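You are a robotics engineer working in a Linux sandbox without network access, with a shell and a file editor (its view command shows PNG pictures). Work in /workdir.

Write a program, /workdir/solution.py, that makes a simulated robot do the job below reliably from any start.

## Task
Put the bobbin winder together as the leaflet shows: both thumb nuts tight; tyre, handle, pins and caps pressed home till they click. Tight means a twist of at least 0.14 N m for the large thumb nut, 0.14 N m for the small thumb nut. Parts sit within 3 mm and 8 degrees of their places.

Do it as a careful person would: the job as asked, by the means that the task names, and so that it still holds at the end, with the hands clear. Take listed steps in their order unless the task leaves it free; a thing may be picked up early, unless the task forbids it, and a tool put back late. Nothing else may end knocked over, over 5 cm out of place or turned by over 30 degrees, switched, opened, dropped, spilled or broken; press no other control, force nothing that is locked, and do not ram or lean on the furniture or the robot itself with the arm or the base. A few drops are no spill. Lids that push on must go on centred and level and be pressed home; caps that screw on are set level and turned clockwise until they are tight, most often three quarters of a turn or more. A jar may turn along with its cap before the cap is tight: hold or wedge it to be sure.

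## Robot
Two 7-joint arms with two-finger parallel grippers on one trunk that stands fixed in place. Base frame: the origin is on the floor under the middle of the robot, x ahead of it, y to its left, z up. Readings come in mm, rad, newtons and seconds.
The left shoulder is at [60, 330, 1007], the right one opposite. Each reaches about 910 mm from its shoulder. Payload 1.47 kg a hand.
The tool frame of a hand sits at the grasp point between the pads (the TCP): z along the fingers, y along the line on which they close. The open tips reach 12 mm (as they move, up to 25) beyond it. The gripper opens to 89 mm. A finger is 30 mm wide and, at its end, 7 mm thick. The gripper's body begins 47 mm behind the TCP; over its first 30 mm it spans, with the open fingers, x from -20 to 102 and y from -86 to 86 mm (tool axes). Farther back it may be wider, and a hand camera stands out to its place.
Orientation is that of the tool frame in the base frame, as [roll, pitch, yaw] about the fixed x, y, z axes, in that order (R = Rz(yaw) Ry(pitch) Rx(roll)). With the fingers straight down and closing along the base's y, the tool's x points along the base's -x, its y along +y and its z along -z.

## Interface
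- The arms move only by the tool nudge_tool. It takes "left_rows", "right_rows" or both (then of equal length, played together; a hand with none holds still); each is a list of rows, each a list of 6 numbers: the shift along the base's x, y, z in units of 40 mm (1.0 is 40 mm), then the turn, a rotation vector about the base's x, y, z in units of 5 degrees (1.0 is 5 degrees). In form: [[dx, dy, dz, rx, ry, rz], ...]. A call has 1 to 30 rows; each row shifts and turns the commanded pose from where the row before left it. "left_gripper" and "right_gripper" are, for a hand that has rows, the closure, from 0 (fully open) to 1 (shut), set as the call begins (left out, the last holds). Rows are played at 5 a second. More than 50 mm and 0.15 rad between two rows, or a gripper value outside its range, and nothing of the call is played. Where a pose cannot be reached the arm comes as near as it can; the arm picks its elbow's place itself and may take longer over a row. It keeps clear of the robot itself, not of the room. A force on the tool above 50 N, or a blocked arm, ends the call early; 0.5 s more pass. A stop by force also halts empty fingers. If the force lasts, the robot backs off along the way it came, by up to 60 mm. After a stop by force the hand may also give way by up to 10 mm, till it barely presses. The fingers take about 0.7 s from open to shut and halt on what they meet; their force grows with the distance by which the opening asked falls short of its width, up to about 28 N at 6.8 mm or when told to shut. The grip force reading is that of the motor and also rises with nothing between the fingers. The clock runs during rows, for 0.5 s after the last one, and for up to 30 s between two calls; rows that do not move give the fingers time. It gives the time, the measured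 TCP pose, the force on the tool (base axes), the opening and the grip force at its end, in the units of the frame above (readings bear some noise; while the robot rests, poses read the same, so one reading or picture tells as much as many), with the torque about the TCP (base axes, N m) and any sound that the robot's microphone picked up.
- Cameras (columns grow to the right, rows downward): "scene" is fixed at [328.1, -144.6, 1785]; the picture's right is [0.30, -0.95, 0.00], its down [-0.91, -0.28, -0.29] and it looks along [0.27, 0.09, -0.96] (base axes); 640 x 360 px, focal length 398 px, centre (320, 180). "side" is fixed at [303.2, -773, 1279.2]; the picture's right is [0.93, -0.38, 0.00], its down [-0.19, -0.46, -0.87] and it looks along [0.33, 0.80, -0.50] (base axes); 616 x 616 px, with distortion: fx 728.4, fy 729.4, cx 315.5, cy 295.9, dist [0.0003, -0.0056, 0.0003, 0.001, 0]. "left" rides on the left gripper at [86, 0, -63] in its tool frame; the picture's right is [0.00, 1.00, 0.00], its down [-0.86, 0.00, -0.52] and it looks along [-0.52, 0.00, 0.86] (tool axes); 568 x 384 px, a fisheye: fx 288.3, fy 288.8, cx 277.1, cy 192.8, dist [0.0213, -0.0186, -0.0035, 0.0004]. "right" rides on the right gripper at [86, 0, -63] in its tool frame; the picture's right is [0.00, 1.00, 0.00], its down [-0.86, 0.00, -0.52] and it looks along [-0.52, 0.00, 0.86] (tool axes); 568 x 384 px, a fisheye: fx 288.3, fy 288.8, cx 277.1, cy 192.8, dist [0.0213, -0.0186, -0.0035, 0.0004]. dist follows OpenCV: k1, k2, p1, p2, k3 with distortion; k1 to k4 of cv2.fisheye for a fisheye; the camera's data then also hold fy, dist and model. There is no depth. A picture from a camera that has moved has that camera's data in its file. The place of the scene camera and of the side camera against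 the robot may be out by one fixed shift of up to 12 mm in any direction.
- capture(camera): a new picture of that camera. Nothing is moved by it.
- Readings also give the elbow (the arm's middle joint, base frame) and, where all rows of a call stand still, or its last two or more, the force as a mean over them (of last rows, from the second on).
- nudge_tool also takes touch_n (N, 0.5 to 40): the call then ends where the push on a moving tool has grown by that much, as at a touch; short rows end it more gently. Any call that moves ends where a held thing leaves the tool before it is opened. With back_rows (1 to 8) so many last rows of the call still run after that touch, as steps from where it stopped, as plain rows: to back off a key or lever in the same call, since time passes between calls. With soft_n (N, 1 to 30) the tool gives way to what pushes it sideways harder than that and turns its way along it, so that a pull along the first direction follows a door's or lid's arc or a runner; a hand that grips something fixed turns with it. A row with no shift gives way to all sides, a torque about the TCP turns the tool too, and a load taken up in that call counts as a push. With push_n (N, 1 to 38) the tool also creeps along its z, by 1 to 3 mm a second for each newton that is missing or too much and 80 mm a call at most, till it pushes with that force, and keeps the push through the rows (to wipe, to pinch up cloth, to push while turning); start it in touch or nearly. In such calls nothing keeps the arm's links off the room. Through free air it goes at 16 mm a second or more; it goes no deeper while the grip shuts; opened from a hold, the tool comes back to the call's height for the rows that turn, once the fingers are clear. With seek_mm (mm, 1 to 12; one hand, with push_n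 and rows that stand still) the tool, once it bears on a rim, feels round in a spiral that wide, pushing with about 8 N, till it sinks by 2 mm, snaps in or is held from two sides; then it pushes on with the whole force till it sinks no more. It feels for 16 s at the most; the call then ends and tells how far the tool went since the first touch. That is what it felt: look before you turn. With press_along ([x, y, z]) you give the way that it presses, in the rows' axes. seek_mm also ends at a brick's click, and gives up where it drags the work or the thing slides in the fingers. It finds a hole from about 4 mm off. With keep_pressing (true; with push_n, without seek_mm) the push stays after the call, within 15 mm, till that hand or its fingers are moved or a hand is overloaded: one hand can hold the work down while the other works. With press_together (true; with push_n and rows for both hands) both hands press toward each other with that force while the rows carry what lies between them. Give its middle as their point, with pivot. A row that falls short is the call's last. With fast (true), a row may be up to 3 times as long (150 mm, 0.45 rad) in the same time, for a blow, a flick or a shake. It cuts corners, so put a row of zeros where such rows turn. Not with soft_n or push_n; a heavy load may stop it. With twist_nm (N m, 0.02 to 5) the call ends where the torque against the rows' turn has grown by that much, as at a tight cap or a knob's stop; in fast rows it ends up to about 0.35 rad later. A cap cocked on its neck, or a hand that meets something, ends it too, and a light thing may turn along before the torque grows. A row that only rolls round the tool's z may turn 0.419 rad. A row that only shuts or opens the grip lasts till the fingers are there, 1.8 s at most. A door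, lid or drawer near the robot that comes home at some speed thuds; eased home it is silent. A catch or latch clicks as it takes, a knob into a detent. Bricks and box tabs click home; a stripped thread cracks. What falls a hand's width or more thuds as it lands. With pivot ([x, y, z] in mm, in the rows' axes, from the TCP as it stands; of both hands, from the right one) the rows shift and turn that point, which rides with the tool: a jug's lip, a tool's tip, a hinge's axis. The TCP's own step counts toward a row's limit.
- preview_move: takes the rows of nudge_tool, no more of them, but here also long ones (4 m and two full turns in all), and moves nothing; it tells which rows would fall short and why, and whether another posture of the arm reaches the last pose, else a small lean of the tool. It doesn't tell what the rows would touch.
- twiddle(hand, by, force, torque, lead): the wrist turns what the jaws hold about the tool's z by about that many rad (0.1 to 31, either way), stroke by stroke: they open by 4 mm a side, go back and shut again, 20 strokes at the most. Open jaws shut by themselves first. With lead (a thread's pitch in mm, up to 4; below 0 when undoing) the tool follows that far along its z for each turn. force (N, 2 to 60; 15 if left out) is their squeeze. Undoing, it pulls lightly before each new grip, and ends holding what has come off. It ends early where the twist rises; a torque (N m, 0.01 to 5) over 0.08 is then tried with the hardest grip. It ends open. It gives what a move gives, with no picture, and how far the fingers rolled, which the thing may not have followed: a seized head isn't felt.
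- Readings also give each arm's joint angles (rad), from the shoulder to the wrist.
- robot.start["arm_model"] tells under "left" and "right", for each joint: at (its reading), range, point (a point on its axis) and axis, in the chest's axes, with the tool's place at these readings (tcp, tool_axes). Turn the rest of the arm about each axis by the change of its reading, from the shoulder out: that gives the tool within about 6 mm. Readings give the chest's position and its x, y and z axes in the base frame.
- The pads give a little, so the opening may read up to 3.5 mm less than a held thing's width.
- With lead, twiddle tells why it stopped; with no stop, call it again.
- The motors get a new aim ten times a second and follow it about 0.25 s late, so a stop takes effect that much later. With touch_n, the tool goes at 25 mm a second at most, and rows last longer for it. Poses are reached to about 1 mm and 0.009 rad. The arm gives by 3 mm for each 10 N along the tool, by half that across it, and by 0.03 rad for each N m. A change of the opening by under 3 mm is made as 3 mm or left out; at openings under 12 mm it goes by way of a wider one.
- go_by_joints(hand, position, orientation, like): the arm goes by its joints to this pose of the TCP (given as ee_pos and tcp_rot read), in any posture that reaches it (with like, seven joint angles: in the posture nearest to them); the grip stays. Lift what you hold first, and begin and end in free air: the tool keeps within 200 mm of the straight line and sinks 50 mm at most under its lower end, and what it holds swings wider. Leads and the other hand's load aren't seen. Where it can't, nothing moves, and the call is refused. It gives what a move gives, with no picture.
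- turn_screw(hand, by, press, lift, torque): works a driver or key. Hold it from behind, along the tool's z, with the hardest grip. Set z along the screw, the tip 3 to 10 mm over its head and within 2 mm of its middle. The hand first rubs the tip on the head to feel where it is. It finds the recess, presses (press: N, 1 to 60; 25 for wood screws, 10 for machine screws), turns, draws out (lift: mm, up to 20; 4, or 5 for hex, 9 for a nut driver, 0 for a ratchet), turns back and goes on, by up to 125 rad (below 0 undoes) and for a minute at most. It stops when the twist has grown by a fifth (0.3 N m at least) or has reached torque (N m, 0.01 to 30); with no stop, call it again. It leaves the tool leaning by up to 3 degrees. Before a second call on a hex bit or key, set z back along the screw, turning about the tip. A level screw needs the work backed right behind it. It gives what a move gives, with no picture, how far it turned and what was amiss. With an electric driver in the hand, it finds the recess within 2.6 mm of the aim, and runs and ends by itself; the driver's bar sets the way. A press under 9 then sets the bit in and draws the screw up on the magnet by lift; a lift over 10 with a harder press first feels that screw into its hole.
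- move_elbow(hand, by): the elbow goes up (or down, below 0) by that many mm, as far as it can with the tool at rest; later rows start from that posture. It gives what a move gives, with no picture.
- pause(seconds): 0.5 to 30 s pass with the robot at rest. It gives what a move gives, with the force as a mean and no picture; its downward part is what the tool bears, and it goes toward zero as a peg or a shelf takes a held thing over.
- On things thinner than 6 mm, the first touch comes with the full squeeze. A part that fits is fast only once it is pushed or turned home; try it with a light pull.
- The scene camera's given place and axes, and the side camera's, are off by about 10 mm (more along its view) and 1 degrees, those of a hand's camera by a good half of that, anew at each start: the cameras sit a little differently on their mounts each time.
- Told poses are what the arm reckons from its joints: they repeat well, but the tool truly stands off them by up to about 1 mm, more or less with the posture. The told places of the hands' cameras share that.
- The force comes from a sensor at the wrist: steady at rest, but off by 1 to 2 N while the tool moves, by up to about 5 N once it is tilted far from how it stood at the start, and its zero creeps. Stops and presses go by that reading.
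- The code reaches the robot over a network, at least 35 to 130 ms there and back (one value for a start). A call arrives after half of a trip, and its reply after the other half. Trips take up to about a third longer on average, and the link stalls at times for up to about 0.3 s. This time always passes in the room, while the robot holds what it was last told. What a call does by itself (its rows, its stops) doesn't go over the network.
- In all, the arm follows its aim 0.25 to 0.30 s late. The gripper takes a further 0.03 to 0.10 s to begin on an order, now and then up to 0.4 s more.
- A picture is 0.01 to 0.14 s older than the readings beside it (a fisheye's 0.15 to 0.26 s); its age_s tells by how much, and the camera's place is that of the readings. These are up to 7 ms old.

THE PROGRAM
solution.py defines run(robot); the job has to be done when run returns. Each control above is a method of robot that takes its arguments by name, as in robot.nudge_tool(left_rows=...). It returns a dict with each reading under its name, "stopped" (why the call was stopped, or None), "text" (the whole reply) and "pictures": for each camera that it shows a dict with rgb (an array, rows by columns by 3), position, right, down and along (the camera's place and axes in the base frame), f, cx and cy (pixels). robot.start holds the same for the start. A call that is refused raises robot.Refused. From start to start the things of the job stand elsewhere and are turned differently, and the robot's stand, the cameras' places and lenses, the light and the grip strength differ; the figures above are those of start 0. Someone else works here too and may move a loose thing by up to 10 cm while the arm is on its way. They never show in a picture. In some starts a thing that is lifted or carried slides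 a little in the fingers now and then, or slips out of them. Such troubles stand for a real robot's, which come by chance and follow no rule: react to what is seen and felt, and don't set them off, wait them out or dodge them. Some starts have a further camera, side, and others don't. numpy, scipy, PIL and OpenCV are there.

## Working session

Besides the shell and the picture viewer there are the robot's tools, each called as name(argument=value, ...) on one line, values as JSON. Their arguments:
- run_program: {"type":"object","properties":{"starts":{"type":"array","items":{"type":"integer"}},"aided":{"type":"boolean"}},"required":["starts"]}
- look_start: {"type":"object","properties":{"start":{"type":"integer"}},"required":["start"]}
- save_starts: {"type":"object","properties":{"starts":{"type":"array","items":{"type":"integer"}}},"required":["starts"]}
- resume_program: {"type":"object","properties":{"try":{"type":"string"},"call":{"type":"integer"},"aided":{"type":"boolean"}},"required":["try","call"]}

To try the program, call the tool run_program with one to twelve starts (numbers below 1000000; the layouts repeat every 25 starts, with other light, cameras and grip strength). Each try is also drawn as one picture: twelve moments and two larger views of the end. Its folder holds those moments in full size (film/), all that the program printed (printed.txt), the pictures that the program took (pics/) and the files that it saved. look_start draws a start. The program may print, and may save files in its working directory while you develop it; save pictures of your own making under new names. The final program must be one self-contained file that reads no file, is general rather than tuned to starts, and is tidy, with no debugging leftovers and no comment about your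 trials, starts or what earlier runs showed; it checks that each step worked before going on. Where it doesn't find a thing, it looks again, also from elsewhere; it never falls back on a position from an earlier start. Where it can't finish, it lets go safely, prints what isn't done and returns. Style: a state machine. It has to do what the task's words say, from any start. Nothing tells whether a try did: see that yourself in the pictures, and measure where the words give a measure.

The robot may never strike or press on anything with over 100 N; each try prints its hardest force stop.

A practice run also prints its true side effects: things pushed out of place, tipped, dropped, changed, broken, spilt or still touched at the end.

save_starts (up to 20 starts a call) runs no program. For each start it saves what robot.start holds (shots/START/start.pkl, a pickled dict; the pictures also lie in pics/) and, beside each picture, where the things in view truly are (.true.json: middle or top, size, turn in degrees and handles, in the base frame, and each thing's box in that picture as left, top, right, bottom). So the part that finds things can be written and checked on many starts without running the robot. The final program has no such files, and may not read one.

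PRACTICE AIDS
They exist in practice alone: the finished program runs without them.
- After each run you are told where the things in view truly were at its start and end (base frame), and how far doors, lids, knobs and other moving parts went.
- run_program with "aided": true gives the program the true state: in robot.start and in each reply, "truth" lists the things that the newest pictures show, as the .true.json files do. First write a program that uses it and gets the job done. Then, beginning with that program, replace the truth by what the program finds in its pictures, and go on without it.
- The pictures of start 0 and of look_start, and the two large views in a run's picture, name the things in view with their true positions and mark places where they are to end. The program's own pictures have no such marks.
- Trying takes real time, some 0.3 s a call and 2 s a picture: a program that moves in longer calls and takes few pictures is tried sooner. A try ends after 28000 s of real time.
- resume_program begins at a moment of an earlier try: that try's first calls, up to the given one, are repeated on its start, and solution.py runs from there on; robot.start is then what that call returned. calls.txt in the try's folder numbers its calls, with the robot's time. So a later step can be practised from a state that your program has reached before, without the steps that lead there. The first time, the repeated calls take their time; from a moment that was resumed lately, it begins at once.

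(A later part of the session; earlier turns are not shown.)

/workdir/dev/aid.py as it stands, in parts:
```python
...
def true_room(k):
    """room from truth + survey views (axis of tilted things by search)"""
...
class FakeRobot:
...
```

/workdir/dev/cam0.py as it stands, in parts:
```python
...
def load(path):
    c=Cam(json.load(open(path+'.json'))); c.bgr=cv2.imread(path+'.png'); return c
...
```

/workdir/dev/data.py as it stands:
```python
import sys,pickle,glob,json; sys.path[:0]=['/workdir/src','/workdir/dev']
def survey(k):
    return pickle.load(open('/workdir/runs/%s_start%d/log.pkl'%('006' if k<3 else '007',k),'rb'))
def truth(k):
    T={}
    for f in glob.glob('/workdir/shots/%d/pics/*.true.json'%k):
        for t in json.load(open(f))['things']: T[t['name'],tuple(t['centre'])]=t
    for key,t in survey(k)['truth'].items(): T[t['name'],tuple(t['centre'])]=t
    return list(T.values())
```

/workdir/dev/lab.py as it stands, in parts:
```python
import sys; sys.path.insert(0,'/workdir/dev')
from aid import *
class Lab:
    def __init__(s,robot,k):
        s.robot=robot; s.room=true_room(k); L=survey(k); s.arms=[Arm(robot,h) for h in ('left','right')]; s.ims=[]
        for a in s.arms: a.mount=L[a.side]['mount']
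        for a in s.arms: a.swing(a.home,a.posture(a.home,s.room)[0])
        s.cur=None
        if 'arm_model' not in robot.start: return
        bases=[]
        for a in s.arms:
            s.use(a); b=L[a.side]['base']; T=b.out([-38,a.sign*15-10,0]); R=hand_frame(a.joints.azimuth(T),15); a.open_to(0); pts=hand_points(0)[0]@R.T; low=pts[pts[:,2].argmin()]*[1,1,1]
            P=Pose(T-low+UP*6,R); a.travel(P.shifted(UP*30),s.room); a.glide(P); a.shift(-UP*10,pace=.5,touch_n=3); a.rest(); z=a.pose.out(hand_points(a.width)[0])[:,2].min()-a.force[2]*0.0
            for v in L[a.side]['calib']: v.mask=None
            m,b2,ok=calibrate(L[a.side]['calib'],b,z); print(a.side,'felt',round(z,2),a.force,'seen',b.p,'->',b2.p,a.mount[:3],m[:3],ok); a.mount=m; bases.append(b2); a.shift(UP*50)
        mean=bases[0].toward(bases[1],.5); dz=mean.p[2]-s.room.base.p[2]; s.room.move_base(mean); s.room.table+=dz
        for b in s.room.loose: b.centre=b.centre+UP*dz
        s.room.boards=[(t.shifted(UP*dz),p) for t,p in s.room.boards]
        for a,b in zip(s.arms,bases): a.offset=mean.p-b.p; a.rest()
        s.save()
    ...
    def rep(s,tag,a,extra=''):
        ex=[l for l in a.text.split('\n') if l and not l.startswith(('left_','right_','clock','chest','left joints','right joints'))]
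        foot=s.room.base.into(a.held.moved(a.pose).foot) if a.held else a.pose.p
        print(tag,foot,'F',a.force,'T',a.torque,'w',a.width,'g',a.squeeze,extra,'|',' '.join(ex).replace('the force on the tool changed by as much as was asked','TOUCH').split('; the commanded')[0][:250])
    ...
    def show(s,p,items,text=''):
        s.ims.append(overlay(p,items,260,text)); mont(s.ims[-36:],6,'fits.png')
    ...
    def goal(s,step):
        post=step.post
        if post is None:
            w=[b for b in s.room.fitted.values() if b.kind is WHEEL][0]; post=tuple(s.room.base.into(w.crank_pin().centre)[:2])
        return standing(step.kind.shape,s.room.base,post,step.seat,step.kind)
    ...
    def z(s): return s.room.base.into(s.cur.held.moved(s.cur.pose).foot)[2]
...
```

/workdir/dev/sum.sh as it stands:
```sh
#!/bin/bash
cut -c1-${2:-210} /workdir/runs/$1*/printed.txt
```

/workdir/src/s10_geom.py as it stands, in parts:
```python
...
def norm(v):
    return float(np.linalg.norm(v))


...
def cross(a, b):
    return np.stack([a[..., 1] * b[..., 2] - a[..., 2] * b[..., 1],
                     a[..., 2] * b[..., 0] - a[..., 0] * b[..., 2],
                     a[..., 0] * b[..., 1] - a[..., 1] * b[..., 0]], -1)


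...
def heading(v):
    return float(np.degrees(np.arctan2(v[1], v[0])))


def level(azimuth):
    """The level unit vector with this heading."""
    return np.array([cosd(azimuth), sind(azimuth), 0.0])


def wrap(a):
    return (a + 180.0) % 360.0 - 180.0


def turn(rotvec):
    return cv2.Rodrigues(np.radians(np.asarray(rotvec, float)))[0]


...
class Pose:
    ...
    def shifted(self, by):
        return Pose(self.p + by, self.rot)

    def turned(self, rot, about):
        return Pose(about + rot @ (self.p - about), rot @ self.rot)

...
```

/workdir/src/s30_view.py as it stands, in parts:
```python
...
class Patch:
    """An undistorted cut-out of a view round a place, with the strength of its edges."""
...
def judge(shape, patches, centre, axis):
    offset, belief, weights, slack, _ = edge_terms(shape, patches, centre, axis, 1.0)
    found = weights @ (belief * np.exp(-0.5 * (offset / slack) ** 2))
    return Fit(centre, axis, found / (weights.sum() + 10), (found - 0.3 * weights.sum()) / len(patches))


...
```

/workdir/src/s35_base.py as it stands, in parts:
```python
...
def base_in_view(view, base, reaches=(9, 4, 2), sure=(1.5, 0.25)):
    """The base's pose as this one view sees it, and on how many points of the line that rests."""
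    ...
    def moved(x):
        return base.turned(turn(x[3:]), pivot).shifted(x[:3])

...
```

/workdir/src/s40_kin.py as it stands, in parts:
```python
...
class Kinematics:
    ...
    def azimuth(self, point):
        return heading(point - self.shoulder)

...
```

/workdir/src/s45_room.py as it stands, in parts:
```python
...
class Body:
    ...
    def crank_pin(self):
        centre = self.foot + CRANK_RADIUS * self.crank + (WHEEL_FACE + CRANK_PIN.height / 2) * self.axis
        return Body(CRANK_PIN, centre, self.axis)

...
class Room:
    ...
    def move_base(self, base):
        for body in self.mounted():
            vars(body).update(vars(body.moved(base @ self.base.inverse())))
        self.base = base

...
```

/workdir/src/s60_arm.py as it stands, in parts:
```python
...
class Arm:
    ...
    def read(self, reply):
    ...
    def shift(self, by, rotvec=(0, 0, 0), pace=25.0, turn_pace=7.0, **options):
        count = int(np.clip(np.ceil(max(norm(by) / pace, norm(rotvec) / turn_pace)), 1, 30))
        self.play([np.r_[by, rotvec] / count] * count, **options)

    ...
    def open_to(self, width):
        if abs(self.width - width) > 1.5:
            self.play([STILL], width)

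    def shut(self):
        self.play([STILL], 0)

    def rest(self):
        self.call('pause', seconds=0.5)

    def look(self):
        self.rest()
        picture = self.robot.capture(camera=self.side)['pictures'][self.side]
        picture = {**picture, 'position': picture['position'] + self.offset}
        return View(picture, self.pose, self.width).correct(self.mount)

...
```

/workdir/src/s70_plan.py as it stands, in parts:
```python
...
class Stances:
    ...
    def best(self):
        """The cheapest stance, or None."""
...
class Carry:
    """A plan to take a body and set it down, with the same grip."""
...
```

View /tmp/leaf.png

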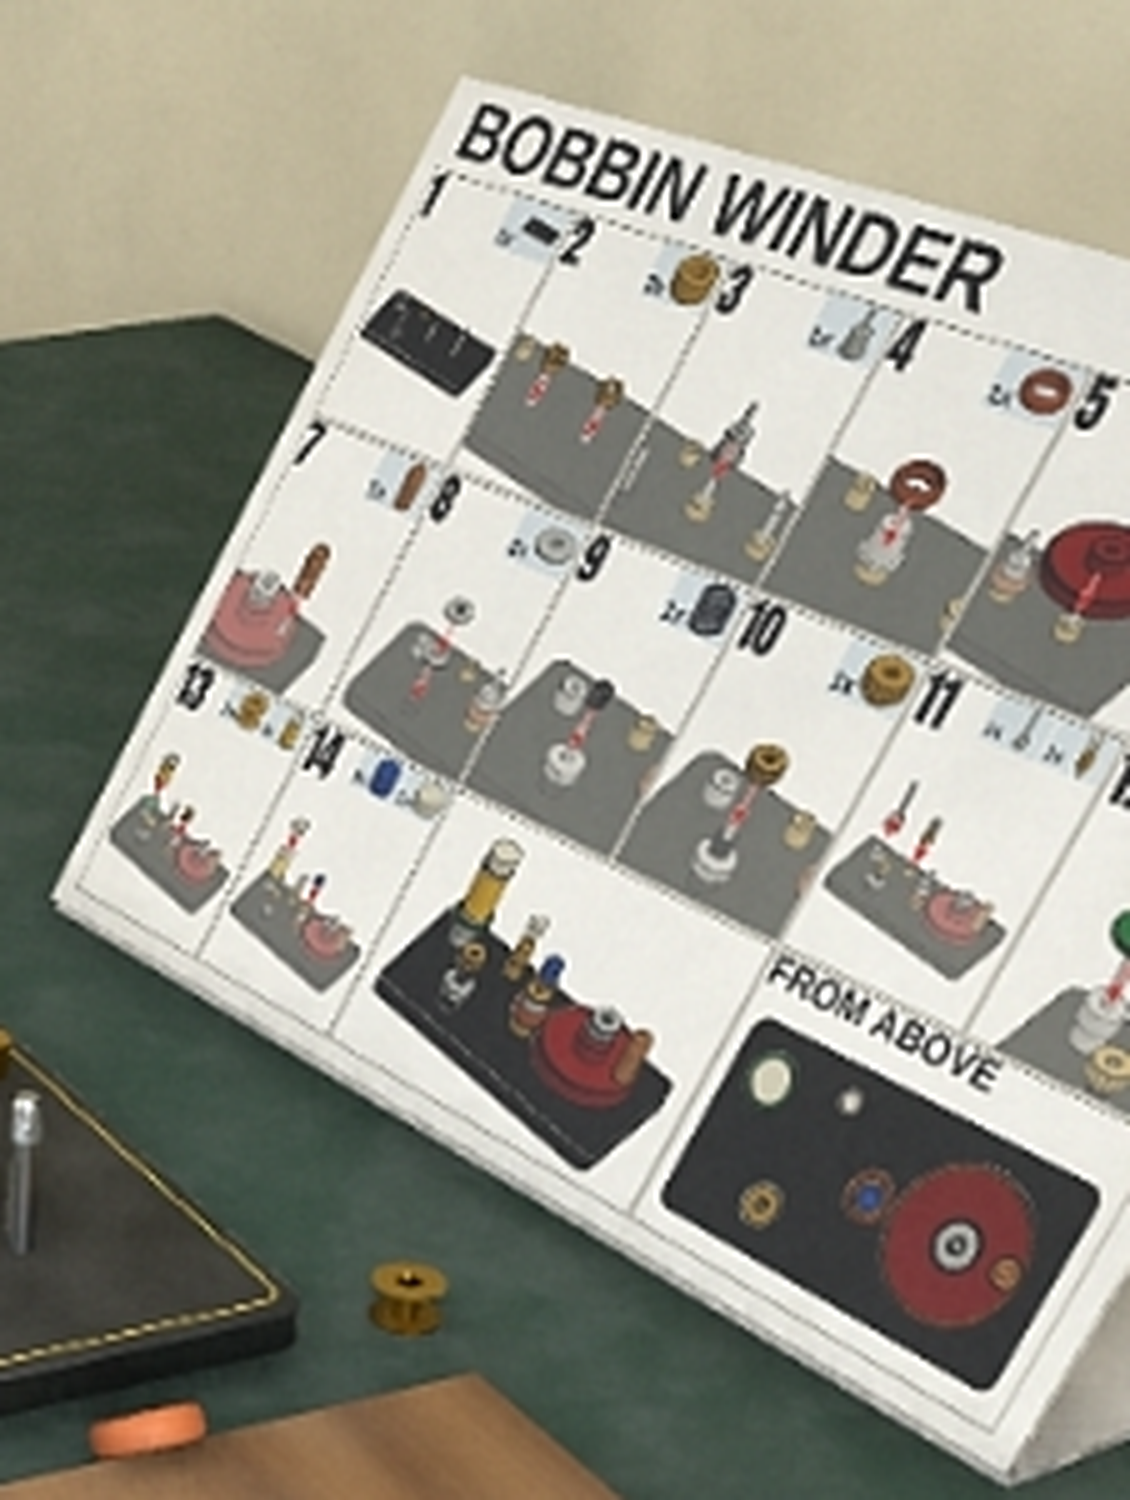

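View /workdir/runs/012_start4/fits.png

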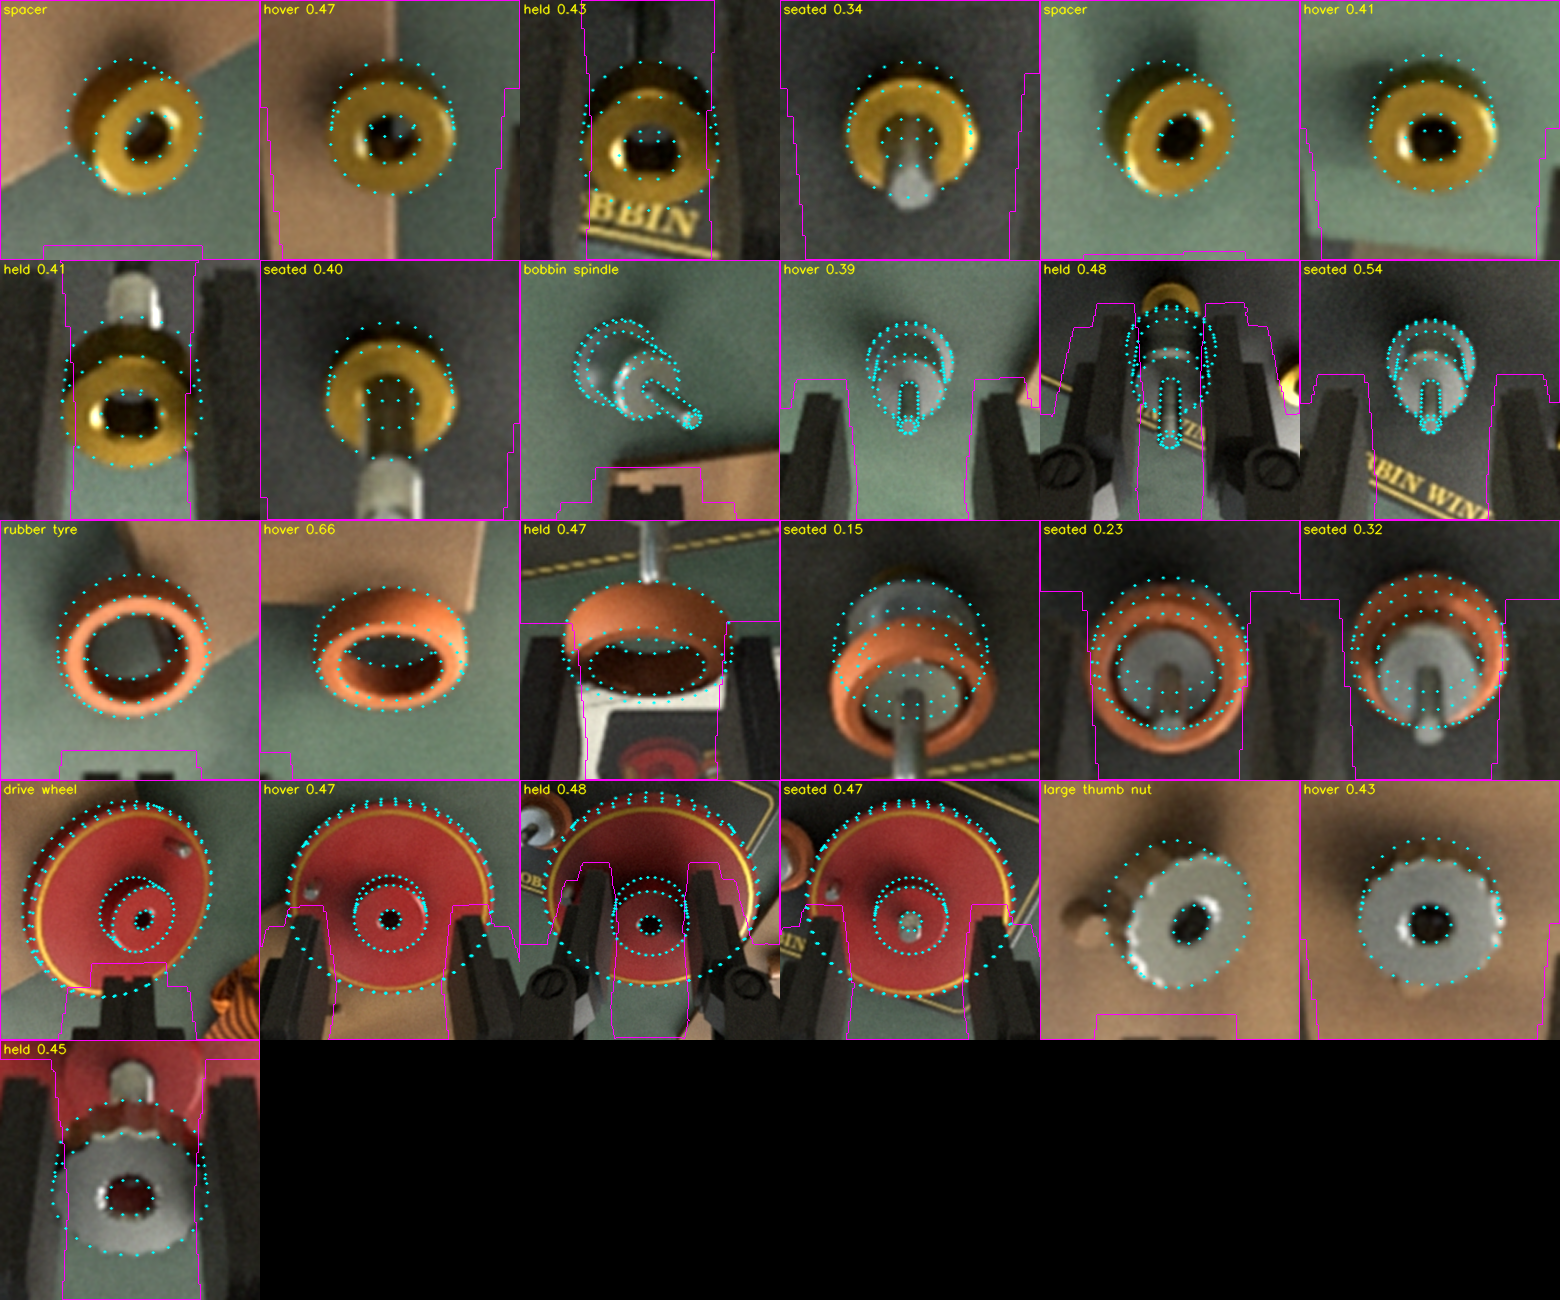

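```bash
cd /workdir && python - <<'E'
import re
s=open('dev/lab.py').read()
s=s.replace('''    def __init__(s,robot,k):
        s.robot=robot; s.room=true_room(k); L=survey(k); s.arms=[Arm(robot,h) for h in ('left','right')]; s.ims=[]
''','''    def dump(s):
        pickle.dump(dict(room=s.room,arms=[(a.mount,a.offset,a.held) for a in s.arms],cur=s.cur and s.cur.side,c=getattr(s,'c',None) and (s.c.grip,s.c.take,s.c.put)),open('state2.pkl','wb'))
    def rebind(s):
        K={k.name:k for k in KINDS}
        for b in s.room.loose+list(s.room.fitted.values())+[a.held for a in s.arms if a.held]: b.kind=K[b.kind.name]; b.shape=b.kind.shape
        s.room.fitted={LEAFLET[i]:b for i,b in enumerate(s.room.fitted.values())}
    def __init__(s,robot,k,frm=None):
        if frm:
            robot.start={**FakeRobot(k).start,**robot.start}
            s.robot=robot; s.arms=[Arm(robot,h) for h in ('left','right')]; s.ims=[]; d=glob.glob('/workdir/runs/%s_*/'%frm)[0]
            if frm=='012':
                st=pickle.load(open(d+'state.pkl','rb')); cal=pickle.load(open(d+'cal.pkl','rb')); st['arms']=[(*cal['arms'][0],None),(*cal['arms'][1],st['held'])]; st['cur']='right'; st['c']=None
            else: st=pickle.load(open(d+'state2.pkl','rb'))
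            s.room=st['room']; s.cur=None
            for a,(m,o,h) in zip(s.arms,st['arms']):
                a.mount,a.offset,a.held=m,o,h; a.read(robot.start)
                if a.side==st['cur']: s.cur=a
            if st['c']: s.c=Carry(s.cur,*st['c'],0)
            s.rebind(); return
        s.robot=robot; s.room=true_room(k); L=survey(k); s.arms=[Arm(robot,h) for h in ('left','right')]; s.ims=[]
''')
s+='''    def twist(s,zero,step):
        a=s.cur; r=a.pose.p-s.goal(step).centre
        return (a.torque-zero[1]+cross(r,a.force-zero[0])/1000)[2]
    def crank(s,v):
        w=[b for b in s.room.fitted.values() if b.kind is WHEEL][0]; p=Patch(v,w.centre,55); best=[]
        for yaw in range(0,360,2):
            w.crank=level(yaw); b=w.crank_pin(); best.append((judge(CRANK_PIN,[p],b.centre,UP).match,yaw))
        m,yaw=max(best); w.crank=level(yaw); b=w.crank_pin(); s.show(p,[(CRANK_PIN,Fit(b.centre,UP))],'crank %d %.2f'%(yaw,m)); return yaw,round(m,2)
    def screw(s,step,span=45,lim=0.15,n=40,w=34):
        a=s.cur; g=s.goal(step); ax=g.centre
        for i in range(n):
            a.open_to(w); h=a.held.moved(a.pose)
            back=wrap(a.joints.azimuth(ax)+span-heading(a.pose.rot[:,2])); dz=0
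            P=a.pose.turned(turn([0,0,back]),ax).shifted(np.r_[(ax-h.centre)[:2],0])
            a.shift([0,0,0],[0,0,back],pivot=(ax-a.pose.p).tolist(),turn_pace=8); 
            h=a.held.moved(a.pose); a.shift(np.r_[(ax-h.centre)[:2],0]); zero=(a.force,a.torque); a.shut(); z0=s.z()
            a.shift([0,0,0],[0,0,-2*span],pivot=(ax-a.pose.p).tolist(),push_n=4,press_along=[0,0,-1],twist_nm=lim,turn_pace=8)
            s.rep('stroke %d'%i,a,'tw %.3f dz %.2f az %.0f'%(s.twist(zero,step),s.z()-z0,wrap(heading(a.pose.rot[:,2])-a.joints.azimuth(ax))))
            if a.stopped: return zero
'''
open('dev/lab.py','w').write(s)
E
cat > solution.py <<'E'
import sys; sys.path.insert(0,'/workdir/dev')
from lab import *
def run(robot):
    s=Lab(robot,4,'012'); step=LEAFLET[5]; a=s.cur
    print(s.crank(a.look()))
    zero=s.screw(step)
    a.rest(); s.rep('rest',a,'tw %.3f'%s.twist(zero,step)); print(s.crank(a.look())); s.dump()
    ax=s.goal(step).centre
    for i in range(16):
        a.shift([0,0,0],[0,0,-2],pivot=(ax-a.pose.p).tolist()); s.rep('more',a,'tw %.3f az %.1f'%(s.twist(zero,step),wrap(heading(a.pose.rot[:,2])-a.joints.azimuth(ax))))
    v=a.look(); b,n=base_in_view(v,s.room.base); print(b.p,heading(b.rot[:,0]),n); s.room.move_base(b); print(s.crank(v))
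E
```

```text
(no output)
```

resume_program(try="012_start4", call=207, aided=true)

```text
start 4: the program crashed; ended at 679 s after 203 calls; force stops 0; side effects: winder wheel is still touched; picture: runs/013_start4/film.png
truly, at the start (base frame, mm): brass spacer middle [698.0, -404.0, 753.0], turned -134.0 degrees; brass spacer middle [525.0, -239.0, 745.0], turned 9.0 degrees; bobbin spindle middle [564.0, -132.0, 761.0], turned -35.0 degrees; brass bobbin middle [584.0, -469.0, 746.0], turned -96.0 degrees; drive wheel middle [803.0, -390.0, 761.0], turned 39.0 degrees; tension disc middle [602.0, 180.0, 758.0], turned -90.0 degrees; tension disc middle [602.0, 240.0, 758.0], turned -90.0 degrees; tension spring middle [532.0, 229.0, 746.0], turned 179.0 degrees; felt pad middle [677.0, 195.0, 758.0], turned -90.0 degrees; cotton spool middle [772.0, 265.0, 769.0], turned -90.0 degrees; rubber tyre middle [559.0, -389.0, 749.0], turned 59.0 degrees; bobbin cap middle [672.0, -260.0, 755.0], turned -90.0 degrees; large thumb nut middle [619.0, -261.0, 755.0], turned 143.0 degrees; crank handle middle [697.0, -202.0, 757.0], turned 128.0 degrees; small thumb nut middle [722.0, 190.0, 754.0], turned -62.0 degrees; spool pin middle [624.0, 457.0, 748.0], turned 9.0 degrees
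truly, at the end (base frame, mm): brass spacer middle [737.0, -9.0, 761.0], turned -120.0 degrees; brass spacer middle [737.0, -70.0, 761.0], turned -32.0 degrees; bobbin spindle middle [737.0, -9.0, 787.0], turned -26.0 degrees; brass bobbin middle [584.0, -469.0, 746.0], turned -96.0 degrees; drive wheel middle [737.0, -70.0, 779.0], turned 53.0 degrees; tension disc middle [602.0, 180.0, 758.0], turned -90.0 degrees; tension disc middle [602.0, 240.0, 758.0], turned -90.0 degrees; tension spring middle [532.0, 229.0, 746.0], turned 179.0 degrees; felt pad middle [677.0, 195.0, 758.0], turned -90.0 degrees; cotton spool middle [772.0, 265.0, 769.0], turned -90.0 degrees; rubber tyre middle [737.0, -9.0, 773.0], turned -153.0 degrees; bobbin cap middle [672.0, -260.0, 755.0], turned -90.0 degrees; large thumb nut middle [737.0, -70.0, 804.0], turned 112.0 degrees; crank handle middle [695.0, -203.0, 756.0], turned -151.0 degrees; small thumb nut middle [722.0, 190.0, 754.0], turned -62.0 degrees; spool pin middle [624.0, 457.0, 748.0], turned 9.0 degrees
-0.10 az -44 | 
stroke 24 [  0.17 -59.68  19.47] F [-1.3 -0.6  4.6] T [-0.06  0.04  0.02] w 29.6 g 27.8 tw 0.040 dz -0.30 az -46 | 
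stroke 25 [  0.13 -59.77  19.67] F [-0.2 -0.3  3.9] T [-0.16  0.    0.03] w 29.6 g 28.0 tw 0.030 dz 0.10 az -43 | 
stroke 26 [  0.28 -59.62  19.57] F [-1.2 -1.   4.7] T [-0.12  0.1   0.02] w 29.6 g 27.7 tw 0.020 dz -0.00 az -44 | 
stroke 27 [ -0.48 -59.83  19.57] F [-0.9  0.2  4.6] T [-0.09  0.03  0.02] w 29.6 g 27.9 tw 0.049 dz -0.20 az -45 | 
stroke 28 [  0.26 -60.17  19.56] F [-1.3 -0.5  4.4] T [-0.12  0.02  0.02] w 29.6 g 27.7 tw 0.047 dz -0.50 az -44 | 
stroke 29 [  0.45 -59.7   19.77] F [-0.7 -0.3  4.3] T [-0.15  0.07  0.02] w 29.6 g 28.1 tw 0.039 dz -0.10 az -44 | 
stroke 30 [  0.79 -60.19  19.67] F [-1.7 -0.7  5.1] T [-0.18 -0.01  0.01] w 29.6 g 27.7 tw 0.026 dz -0.10 az -44 | 
stroke 31 [  0.75 -59.91  19.67] F [-1.  -0.2  4.6] T [-0.14  0.11  0.01] w 29.6 g 27.6 tw 0.038 dz -0.20 az -43 | 
stroke 32 [ -0.02 -59.81  19.56] F [ 0.6 -0.1  5.2] T [-0.1   0.01  0.01] w 29.6 g 27.9 tw 0.029 dz -0.10 az -44 | 
stroke 33 [  0.18 -59.5   19.37] F [-1.2  0.4  3.9] T [-0.13 -0.03  0.02] w 29.6 g 27.7 tw 0.041 dz -0.40 az -46 | 
stroke 34 [  0.56 -60.07  19.66] F [-1.2 -0.6  5.5] T [-0.18  0.05  0.02] w 29.6 g 28.1 tw 0.047 dz -0.30 az -44 | 
stroke 35 [  0.08 -60.02  19.66] F [-0.1 -0.3  4.6] T [-0.11 -0.06  0.03] w 29.6 g 27.9 tw 0.058 dz -0.10 az -43 | 
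stroke 36 [  0.31 -59.85  19.67] F [-0.4 -0.3  3.9] T [-0.09  0.03  0.04] w 29.6 g 28.0 tw 0.068 dz -0.30 az -44 | 
stroke 37 [ -0.08 -60.24  19.56] F [0.7 0.9 3.3] T [-0.14  0.    0.  ] w 29.6 g 27.9 tw 0.029 dz -0.30 az -43 | 
stroke 38 [ -0.05 -60.13  19.66] F [-1.5  0.2  5.5] T [-0.16  0.04  0.03] w 29.6 g 27.7 tw 0.038 dz 0.00 az -45 | 
stroke 39 [ -0.62 -60.02  19.56] F [-0.6 -0.1  3.6] T [-0.17  0.03  0.02] w 29.6 g 27.8 tw 0.048 dz -0.29 az -43 | 
Traceback (most recent call last):
  File "solution.py", line 7, in run
    a.rest(); s.rep('rest',a,'tw %.3f'%s.twist(zero,step)); print(s.crank(a.look())); s.dump()
                                       ~~~~~~~^^^^^^^^^^^
  File "/workdir/dev/lab.py", line 115, in twist
    return (a.torque-zero[1]+cross(r,a.force-zero[0])/1000)[2]
                     ~~~~^^^
TypeError: 'NoneType' object is not subscriptable
```

```bash
cd /workdir && cut -c1-170 runs/013*/printed.txt | head -26; tail -3 runs/013*/calls.txt; sed -n 205,216p runs/013*/calls.txt
```

```text
(132, np.float64(0.13))
stroke 0 [  0.19 -60.11  38.46] F [-2.7 -0.8  4.3] T [-0.13  0.07  0.03] w 25.6 g 28.0 tw 0.038 dz -0.60 az -44 | 
stroke 1 [  0.06 -60.07  35.06] F [-0.2 -1.4  3.3] T [-0.23  0.03  0.02] w 25.6 g 27.6 tw 0.029 dz -0.80 az -46 | 
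stroke 2 [ -0.05 -59.93  32.76] F [-1.4 -1.4  3.4] T [-0.13  0.02  0.02] w 25.2 g 28.1 tw 0.018 dz -0.40 az -45 | 
stroke 3 [  0.31 -59.95  31.17] F [-1.1  1.   3.6] T [-0.12  0.06  0.02] w 25.2 g 27.3 tw 0.030 dz -0.00 az -45 | 
stroke 4 [ -0.2  -60.15  28.76] F [0.2 0.  4.6] T [-0.1   0.05  0.01] w 29.2 g 27.5 tw 0.020 dz -0.00 az -45 | 
stroke 5 [  1.25 -60.09  25.56] F [-1.4  0.1  4.7] T [-0.14  0.08  0.01] w 29.2 g 28.4 tw 0.019 dz -0.30 az -43 | 
stroke 6 [  0.17 -60.25  22.66] F [-0.3  0.8  3.1] T [-0.1   0.02  0.01] w 29.2 g 27.7 tw 0.010 dz -0.10 az -44 | 
stroke 7 [  0.66 -59.97  19.46] F [-1.8 -0.1  3.6] T [-0.14  0.02  0.04] w 29.6 g 27.4 tw 0.040 dz -0.60 az -44 | 
stroke 8 [  0.46 -59.77  19.76] F [-0.7 -0.6  3.8] T [-0.12  0.01  0.03] w 29.6 g 27.4 tw 0.030 dz 0.10 az -44 | 
stroke 9 [  0.64 -60.14  19.76] F [1.7 0.8 3.9] T [-0.11 -0.07  0.02] w 29.2 g 28.5 tw 0.030 dz -0.00 az -44 | 
stroke 10 [  0.16 -60.28  19.96] F [0.4 0.3 4.4] T [-0.1   0.05  0.01] w 29.6 g 28.3 tw 0.029 dz 0.10 az -44 | 
stroke 11 [ -0.04 -60.26  19.56] F [-0.9  0.4  4.2] T [-0.1   0.   -0.01] w 29.6 g 26.8 tw -0.002 dz -0.10 az -45 | 
stroke 12 [  0.46 -60.57  19.56] F [-0.2 -0.3  3.8] T [-0.11  0.02  0.02] w 29.6 g 28.0 tw 0.027 dz -0.10 az -44 | 
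stroke 13 [  0.79 -60.18  19.57] F [-0.2 -0.6  3.8] T [-0.14 -0.05  0.04] w 29.6 g 27.7 tw 0.057 dz 0.10 az -44 | 
stroke 14 [  0.59 -60.33  19.66] F [-0.2  1.1  5.1] T [-0.09  0.01  0.01] w 29.6 g 27.2 tw 0.029 dz -0.10 az -44 | 
stroke 15 [  0.42 -60.1   19.67] F [-0.5  0.2  5.4] T [-0.02  0.    0.05] w 29.6 g 28.0 tw 0.058 dz -0.10 az -46 | 
stroke 16 [  0.26 -60.13  19.76] F [-0.5 -0.2  3.7] T [-0.1  -0.02  0.02] w 29.6 g 28.0 tw 0.048 dz -0.10 az -43 | 
stroke 17 [  0.41 -59.6   19.76] F [-1.3 -0.7  5.4] T [-0.11  0.05  0.04] w 29.6 g 28.1 tw 0.049 dz -0.20 az -44 | 
stroke 18 [  0.7  -60.05  19.57] F [-0.4 -0.6  4.4] T [-0.12  0.    0.03] w 29.6 g 28.2 tw 0.047 dz -0.30 az -44 | 
stroke 19 [  1.04 -60.24  19.66] F [ 0.1 -0.2  5. ] T [-0.17 -0.03  0.03] w 29.6 g 27.6 tw 0.048 dz -0.10 az -43 | 
stroke 20 [  0.95 -60.8   19.66] F [-0.6  0.   4.4] T [-0.13  0.02  0.01] w 29.6 g 27.8 tw 0.026 dz -0.20 az -45 | 
stroke 21 [  0.28 -60.43  19.76] F [-1.1  0.2  4.5] T [-0.08  0.12  0.02] w 29.6 g 28.1 tw 0.037 dz 0.20 az -43 | 
stroke 22 [ -0.11 -60.12  19.77] F [ 0.3 -0.7  4.3] T [-0.07  0.09  0.04] w 29.6 g 27.9 tw 0.067 dz 0.10 az -45 | 
stroke 23 [ -0.84 -59.95  19.57] F [-1.3  0.1  4. ] T [-0.08  0.06  0.01] w 29.6 g 27.2 tw 0.019 dz -0.10 az -44 | 
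stroke 24 [  0.17 -59.68  19.47] F [-1.3 -0.6  4.6] T [-0.06  0.04  0.02] w 29.6 g 27.8 tw 0.040 dz -0.30 az -46 | 
408 674.4 s nudge_tool
409 677.5 s nudge_tool
410 678.5 s pause
205 283.9 s nudge_tool
206 284.9 s nudge_tool
207 285.9 s nudge_tool
208 287.0 s pause
209 287.0 s capture
210 288.9 s nudge_tool
211 291.9 s nudge_tool
212 292.7 s nudge_tool
213 293.8 s nudge_tool
214 296.8 s nudge_tool
215 298.2 s nudge_tool
216 301.2 s nudge_tool
```

```bash
cd /workdir && python - <<'E'
s=open('dev/lab.py').read()
i=s.index('    def screw(')
s=s[:i]+'''    def screw(s,step,span=55,lim=0.15,n=40,w=34):
        a=s.cur; g=s.goal(step); ax=g.centre; zero=None
        for i in range(n):
            h=a.held.moved(a.pose); want=h.centre[2]; a.open_to(w)
            back=wrap(a.joints.azimuth(ax)+span-heading(a.pose.rot[:,2])); h=a.held.moved(a.pose)
            a.shift(np.r_[ax[:2],want]-h.centre,[0,0,back],pivot=(h.centre-a.pose.p).tolist(),turn_pace=8); 
            h=a.held.moved(a.pose); e=np.r_[ax[:2],want]-h.centre
            if norm(e)>0.7: a.shift(e)
            zero=(a.force,a.torque); a.shut(); z0=s.z()
            a.shift([0,0,0],[0,0,-2*span],pivot=(ax-a.pose.p).tolist(),push_n=4,press_along=[0,0,-1],twist_nm=lim,turn_pace=8)
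            s.rep('stroke %d'%i,a,'e %s tw %.3f dz %.2f az %.0f'%(e,s.twist(zero,step),s.z()-z0,wrap(heading(a.pose.rot[:,2])-a.joints.azimuth(ax))))
            if a.stopped: break
        return zero
'''
open('dev/lab.py','w').write(s)
s=open('solution.py').read().replace("zero=s.screw(step)","zero=s.screw(step,n=30)")
s=s.replace("def run(robot):\n","def run(robot):\n    sys.stdout=open('out.txt','w',1)\n")
open('solution.py','w').write(s)
E
echo '#!/bin/bash
cut -c1-${2:-210} /workdir/runs/$1*/out.txt' > dev/sum.sh
```

```text
(no output)
```

resume_program(try="012_start4", call=207)

```text
start 4: the program ran to its end; ended at 504 s after 120 calls; force stops 0; side effects: winder wheel is still touched; winder wheel nut is still touched; picture: runs/014_start4/film.png
truly, at the start (base frame, mm): brass spacer middle [698.0, -404.0, 753.0], turned -134.0 degrees; brass spacer middle [525.0, -239.0, 745.0], turned 9.0 degrees; bobbin spindle middle [564.0, -132.0, 761.0], turned -35.0 degrees; brass bobbin middle [584.0, -469.0, 746.0], turned -96.0 degrees; drive wheel middle [803.0, -390.0, 761.0], turned 39.0 degrees; tension disc middle [602.0, 180.0, 758.0], turned -90.0 degrees; tension disc middle [602.0, 240.0, 758.0], turned -90.0 degrees; tension spring middle [532.0, 229.0, 746.0], turned 179.0 degrees; felt pad middle [677.0, 195.0, 758.0], turned -90.0 degrees; cotton spool middle [772.0, 265.0, 769.0], turned -90.0 degrees; rubber tyre middle [559.0, -389.0, 749.0], turned 59.0 degrees; bobbin cap middle [672.0, -260.0, 755.0], turned -90.0 degrees; large thumb nut middle [619.0, -261.0, 755.0], turned 143.0 degrees; crank handle middle [697.0, -202.0, 757.0], turned 128.0 degrees; small thumb nut middle [722.0, 190.0, 754.0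], turned -62.0 degrees; spool pin middle [624.0, 457.0, 748.0], turned 9.0 degrees
truly, at the end (base frame, mm): brass spacer middle [737.0, -9.0, 761.0], turned -120.0 degrees; bobbin spindle middle [737.0, -9.0, 787.0], turned -26.0 degrees; brass bobbin middle [584.0, -469.0, 746.0], turned -96.0 degrees; drive wheel middle [737.0, -70.0, 779.0], turned -61.0 degrees; tension disc middle [602.0, 180.0, 758.0], turned -90.0 degrees; tension disc middle [602.0, 240.0, 758.0], turned -90.0 degrees; tension spring middle [532.0, 229.0, 746.0], turned 179.0 degrees; felt pad middle [677.0, 195.0, 758.0], turned -90.0 degrees; cotton spool middle [772.0, 265.0, 769.0], turned -90.0 degrees; rubber tyre middle [737.0, -9.0, 773.0], turned -153.0 degrees; bobbin cap middle [672.0, -260.0, 755.0], turned -90.0 degrees; large thumb nut middle [737.0, -70.0, 797.0], turned 158.0 degrees; crank handle middle [695.0, -203.0, 756.0], turned -151.0 degrees; small thumb nut middle [722.0, 190.0, 754.0], turned -62.0 degrees; spool pin middle [624.0, 457.0, 748.0], turned 9.0 degrees; spool cap middle [677.0, 265.0, 754.0], turned -90.0 degrees
```

```bash
cd /workdir && dev/sum.sh 014 200
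```

```text
(138, np.float64(0.14))
stroke 0 [ -0.2  -59.84  42.36] F [-1.3  0.5  3. ] T [-0.15  0.05  0.02] w 24.8 g 27.6 e [1.15 0.25 2.2 ] tw 0.030 dz -0.70 az -54 | 
stroke 1 [  0.42 -60.07  42.16] F [-1.9 -0.5  3.3] T [-0.08  0.05  0.02] w 24.8 g 28.0 e [-0.59  0.78  0.8 ] tw 0.029 dz -0.50 az -54 | 
stroke 2 [ -0.33 -59.66  41.77] F [-6.6 -2.2  4.5] T [-0.09  0.11  0.03] w 24.8 g 27.2 e [-0.23  0.15 -0.3 ] tw 0.038 dz -0.69 az -57 | 
stroke 3 [  0.18 -60.33  41.46] F [-3.8 -0.5  4. ] T [-0.13  0.05  0.04] w 24.8 g 28.2 e [ 0.1  -0.86  2.81] tw 0.046 dz -0.50 az -54 | 
stroke 4 [  0.2  -60.18  40.56] F [0.5 0.6 3.8] T [-0.06  0.04  0.03] w 24.8 g 28.5 e [-0.73  0.07  2.6 ] tw 0.031 dz -0.30 az -54 | 
stroke 5 [ -0.25 -59.97  40.16] F [-3.   0.   3.6] T [-0.11  0.06  0.03] w 24.8 g 28.0 e [-0.52  0.39 -0.1 ] tw 0.049 dz -0.50 az -56 | 
stroke 6 [  0.78 -60.82  39.66] F [-1.7 -1.9  4.2] T [-0.12  0.03  0.03] w 24.8 g 27.9 e [0.03 0.73 2.6 ] tw 0.036 dz -0.51 az -56 | 
stroke 7 [  0.61 -60.38  39.06] F [-1.7 -1.4  3.5] T [-0.13  0.04  0.04] w 24.8 g 28.3 e [-0.4  -0.92  2.5 ] tw 0.047 dz -0.50 az -54 | 
stroke 8 [  0.07 -60.22  38.46] F [-0.8 -0.9  3.1] T [-0.1  -0.02  0.03] w 25.2 g 27.8 e [-0.66  0.75  2.39] tw 0.039 dz -0.40 az -56 | 
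stroke 9 [  0.49 -60.35  37.26] F [-3.5 -2.6  4.2] T [-0.13  0.04  0.03] w 24.8 g 27.3 e [0.14 0.25 0.  ] tw 0.025 dz -0.80 az -55 | 
stroke 10 [  0.03 -59.98  37.06] F [-3.7 -1.3  3.9] T [-0.18  0.08  0.03] w 25.2 g 27.6 e [-0.57 -0.22  2.7 ] tw 0.047 dz -0.40 az -54 | 
stroke 11 [ -1.11 -59.54  35.27] F [-5.1 -2.9  3.7] T [-0.15 -0.01  0.02] w 24.8 g 27.7 e [-0.53 -0.85  1.9 ] tw 0.031 dz -0.50 az -57 | 
stroke 12 [ -0.02 -60.01  34.16] F [-2.4 -0.5  4.8] T [-0.15  0.06  0.02] w 24.8 g 27.5 e [-1.25 -1.43  1.8 ] tw 0.019 dz -0.60 az -54 | 
stroke 13 [ -0.39 -59.95  33.57] F [-3.5  0.3  4.2] T [-0.11  0.08  0.03] w 25.2 g 28.1 e [ 0.32 -0.12  2.6 ] tw 0.049 dz -0.60 az -55 | 
stroke 14 [  0.14 -60.06  33.36] F [-1.8 -0.2  3.7] T [-0.11  0.04  0.03] w 25.2 g 28.3 e [0.05 0.5  2.6 ] tw 0.039 dz -0.60 az -55 | 
stroke 15 [ -0.28 -60.08  32.47] F [-5.4 -1.3  3.6] T [-0.08  0.09  0.04] w 24.8 g 28.1 e [ 0.17 -0.21  1.7 ] tw 0.037 dz -0.60 az -56 | 
stroke 16 [  0.8  -60.68  31.46] F [ 1.7 -0.9  3.4] T [-0.06  0.07  0.04] w 25.2 g 28.3 e [-1.35  0.27  1.8 ] tw 0.041 dz -0.61 az -54 | 
stroke 17 [ -0.27 -59.7   31.07] F [-3.5 -0.5  4.2] T [0.11 0.13 0.04] w 24.8 g 27.5 e [-0.1  -1.16  2.5 ] tw 0.049 dz 0.00 az -54 | 
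stroke 18 [ -0.45 -59.83  31.07] F [-2.1 -0.4  3.4] T [-0.07  0.05  0.05] w 24.8 g 27.5 e [-0.57  0.23  2.21] tw 0.049 dz 0.00 az -55 | 
stroke 19 [  0.35 -59.64  31.37] F [0.1 0.3 0.9] T [-0.08 -0.09 -0.18] w 24.8 g 27.5 e [ 0.25 -0.28  3.1 ] tw -0.170 dz -0.50 az 9 | stopped in row 7 (right hand): the torque grew by the amount asked
rest [  0.43 -59.72  31.37] F [-0.1  0.5  0.5] T [-0.13 -0.06 -0.13] w 24.8 g 28.3 tw -0.120 | 
(302, np.float64(0.33))
more [  0.38 -59.65  31.37] F [0.3 0.7 0.1] T [-0.08  0.01  0.18] w 24.8 g 27.6 tw 0.190 az 7.8 | 
more [  0.37 -59.73  31.37] F [0.1 0.4 0.1] T [-0.09 -0.01  0.17] w 24.8 g 27.7 tw 0.180 az 5.9 | 
more [  0.38 -59.69  31.37] F [ 0.6 -0.1  0.2] T [-0.07  0.01  0.21] w 24.8 g 28.1 tw 0.219 az 3.7 | 
more [  0.44 -59.78  31.37] F [0.3 0.3 0.2] T [-0.11 -0.02  0.19] w 24.8 g 28.2 tw 0.200 az 2.0 | 
more [  0.42 -59.75  31.27] F [0.2 0.5 0. ] T [-0.11 -0.04  0.22] w 24.8 g 27.9 tw 0.230 az -0.1 | 
more [  0.51 -59.82  31.27] F [0.2 0.2 0.1] T [-0.11  0.    0.23] w 24.8 g 27.6 tw 0.240 az -2.1 | 
more [  0.52 -59.78  31.27] F [ 0.  -0.2 -0.2] T [-0.05 -0.04  0.23] w 24.8 g 27.8 tw 0.240 az -4.0 | 
more [  0.58 -59.76  31.27] F [ 0.3 -0.1  0.3] T [-0.07 -0.01  0.28] w 24.8 g 27.9 tw 0.290 az -5.9 | 
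more [  0.67 -59.73  31.27] F [0.1 0.  0.7] T [-0.11 -0.03  0.36] w 24.8 g 28.2 tw 0.370 az -7.8 | 
more [  0.86 -59.81  31.37] F [ 0.7  0.5 -0.2] T [-0.14 -0.04  0.44] w 24.8 g 28.1 tw 0.450 az -9.6 | 
more [  1.31 -59.76  31.37] F [3.4 1.6 0.2] T [-0.15 -0.08  0.45] w 25.2 g 27.7 tw 0.462 az -11.8 | 
more [  1.06 -59.83  31.36] F [2.9 0.4 0.4] T [-0.07 -0.04  0.35] w 25.2 g 27.5 tw 0.360 az -13.8 | 
more [  0.69 -59.9   31.26] F [ 2.3  0.3 -0.1] T [-0.04 -0.07  0.31] w 25.6 g 28.0 tw 0.320 az -15.8 | 
more [  0.55 -60.05  31.27] F [0.1 0.3 0.3] T [-0.11 -0.03  0.28] w 25.6 g 27.4 tw 0.290 az -18.5 | 
more [  0.69 -60.1   31.16] F [-0.2 -0.2  0. ] T [-0.12  0.02  0.3 ] w 25.6 g 28.0 tw 0.310 az -20.6 | 
more [  0.69 -60.08  31.16] F [ 0.  -0.4  0.4] T [-0.09  0.01  0.28] w 26.0 g 28.0 tw 0.289 az -22.6 | 
[736.95  -9.66 756.07] -0.19602899381200786 99
(298, np.float64(0.28))
```

```bash
cd /workdir && grep -E "inspect|felt|seated" runs/012*/printed.txt | cut -c1-200; python - <<'E'
import sys; sys.path.insert(0,'dev')
from data import *
for t in truth(4): print({k:v for k,v in t.items() if k in('name','centre','size','tilt','yaw')})
E
```

```text
left felt 755.78 [-0.2 -0.2 -0.1] seen [736.65  -9.9  756.96] -> [737.07 -10.07 755.8 ] [ 3.05 -0.46  4.32] [ 3.02 -0.99  5.42] True
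right felt 756.34 [-0.3  0.7  0.7] seen [736.14  -9.32 757.89] -> [736.68  -9.11 756.36] [ 1.77  0.79 -2.28] [ 1.83  0.08 -0.83] True
inspect spacer [ 698.26 -403.58  752.36] [0. 0. 1.] 0.62
seated [ 0.14  0.68 -0.06] 0.34
inspect spacer [ 524.97 -239.01  744.77] [ 0. -0.  1.] 0.43
seated [ -0.11 -60.     0.36] 0.4
inspect bobbin spindle [ 564.33 -131.79  761.35] [0. 0. 1.] 0.35
seated [0.29 0.76 9.55] 0.54
inspect rubber tyre [ 559.53 -389.16  748.87] [-0.39  0.04  0.92] 0.72
seated [ 0.15  0.69 12.53] 0.15
seated [-0.    0.56 14.35] 0.23
seated [ 0.12  0.75 14.07] 0.32
inspect drive wheel [ 803.45 -389.66  760.49] [-0.01 -0.    1.  ] 0.53
seated [  0.18 -59.89  11.25] 0.47
inspect large thumb nut [ 619.   -260.89  754.34] [-0.  0.  1.] 0.47
{'name': 'brass spacer', 'centre': [698.0, -404.0, 753.0], 'size': [20.0, 19.0, 10.0], 'yaw': -134.0, 'tilt': 0}
{'name': 'brass spacer', 'centre': [525.0, -239.0, 745.0], 'size': [20.0, 19.0, 10.0], 'yaw': 9.0, 'tilt': 0}
{'name': 'bobbin spindle', 'centre': [564.0, -132.0, 761.0], 'size': [26.0, 25.0, 43.0], 'yaw': -35.0, 'tilt': 0}
{'name': 'brass bobbin', 'centre': [584.0, -469.0, 746.0], 'size': [20.0, 19.0, 12.0], 'yaw': -96.0, 'tilt': 0}
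{'name': 'drive wheel', 'centre': [803.0, -390.0, 761.0], 'size': [90.0, 90.0, 26.0], 'yaw': 39.0, 'tilt': 0}
{'name': 'tension disc', 'centre': [602.0, 180.0, 758.0], 'size': [26.0, 25.0, 5.0], 'yaw': -90.0, 'tilt': 0}
{'name': 'tension disc', 'centre': [602.0, 240.0, 758.0], 'size': [26.0, 25.0, 5.0], 'yaw': -90.0, 'tilt': 0}
{'name': 'tension spring', 'centre': [532.0, 229.0, 746.0], 'size': [14.0, 13.0, 12.0], 'yaw': 179.0, 'tilt': 0}
{'name': 'felt pad', 'centre': [677.0, 195.0, 758.0], 'size': [34.0, 32.0, 4.0], 'yaw': -90.0, 'tilt': 0}
{'name': 'cotton spool', 'centre': [772.0, 265.0, 769.0], 'size': [28.0, 27.0, 43.0], 'yaw': -90.0, 'tilt': 0}
{'name': 'rubber tyre', 'centre': [559.0, -389.0, 749.0], 'size': [30.0, 29.0, 9.0], 'yaw': 59.0, 'tilt': 24}
{'name': 'bobbin cap', 'centre': [672.0, -260.0, 755.0], 'size': [16.0, 16.0, 15.0], 'yaw': -90.0, 'tilt': 0}
{'name': 'large thumb nut', 'centre': [619.0, -261.0, 755.0], 'size': [26.0, 25.0, 14.0], 'yaw': 143.0, 'tilt': 0}
{'name': 'crank handle', 'centre': [697.0, -202.0, 757.0], 'size': [18.0, 18.0, 36.0], 'yaw': 128.0, 'tilt': 88}
{'name': 'small thumb nut', 'centre': [722.0, 190.0, 754.0], 'size': [22.0, 21.0, 13.0], 'yaw': -62.0, 'tilt': 0}
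{'name': 'spool pin', 'centre': [624.0, 457.0, 748.0], 'size': [22.0, 22.0, 79.0], 'yaw': 9.0, 'tilt': 98}
```

View /workdir/runs/014_start4/fits.png

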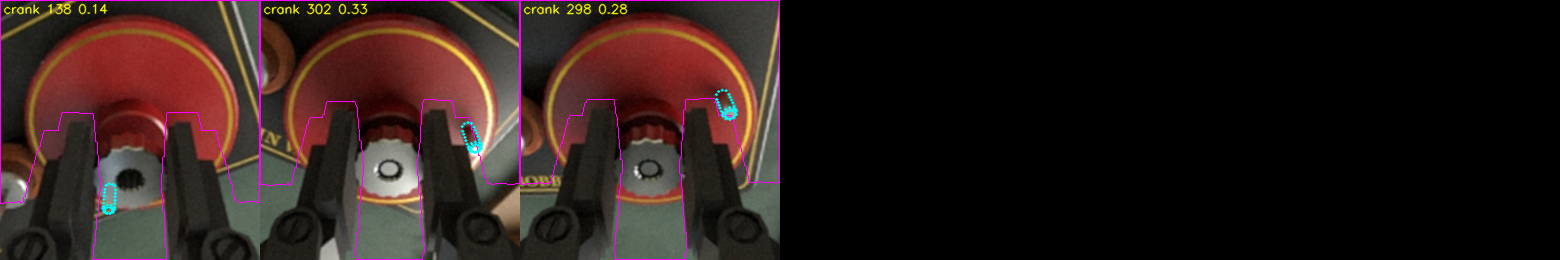

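```bash
cd /workdir && cat dev/ortho.py dev/mont.py
```

```text
from draw import *; from data import *; from s35_base import *
def mosaic(L,z=748,cell=1.0):
    g=ground_grid((470,930),(-640,680),z,cell)[::-1,::-1]; acc=np.zeros(g.shape,np.float32); w=np.zeros(g.shape[:2],np.float32)
    for h in ('left','right'):
        for v in L[h]['survey']:
            uv=v.project(g); u=sample(v.usable(),uv)==255; d=g-v.eye.p; c=-d[...,2]/np.linalg.norm(d,axis=-1)
            ww=u*c**60; acc+=sample(v.rgb,uv)*ww[...,None]; w+=ww
    return (acc/np.maximum(w,1e-30)[...,None]).astype(np.uint8)[...,::-1].copy()
if __name__=='__main__':
    for j in range(3):
        ims=[]
        for k in range(4*j,4*j+4):
            m=mosaic(survey(k)); cv2.putText(m,str(k),(5,20),0,.7,(0,255,255),2)
            for y in range(-600,700,100): cv2.putText(m,str(y),(679-y-12,455),0,.35,(0,255,255),1)
            for x in range(500,930,100): cv2.putText(m,str(x),(0,929-x+3),0,.35,(0,255,255),1)
            ims.append(m)
        mont(ims,1,'/tmp/o%d.png'%j)
import sys,glob,cv2,numpy as np
def mont(files,cols,out='/tmp/a.png',scale=1,rot=False):
    ims=[]
    for f in files:
        im=cv2.imread(f) if isinstance(f,str) else f
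        if rot: im=im[::-1,::-1].copy()
        if scale!=1: im=cv2.resize(im,None,fx=scale,fy=scale,interpolation=cv2.INTER_CUBIC if scale>1 else cv2.INTER_AREA)
        if isinstance(f,str): cv2.putText(im,f.split('/')[-1][:-4],(4,14),0,0.45,(0,255,255),1)
        ims.append(im)
    h=max(i.shape[0] for i in ims); w=max(i.shape[1] for i in ims)
    W=np.zeros((h*((len(ims)+cols-1)//cols),w*cols,3),np.uint8)
    for k,i in enumerate(ims): W[(k//cols)*h:(k//cols)*h+i.shape[0],(k%cols)*w:(k%cols)*w+i.shape[1]]=i
    cv2.imwrite(out,W)
if __name__=='__main__':
    mont(sys.argv[3:],int(sys.argv[1]),scale=float(sys.argv[2]))
```

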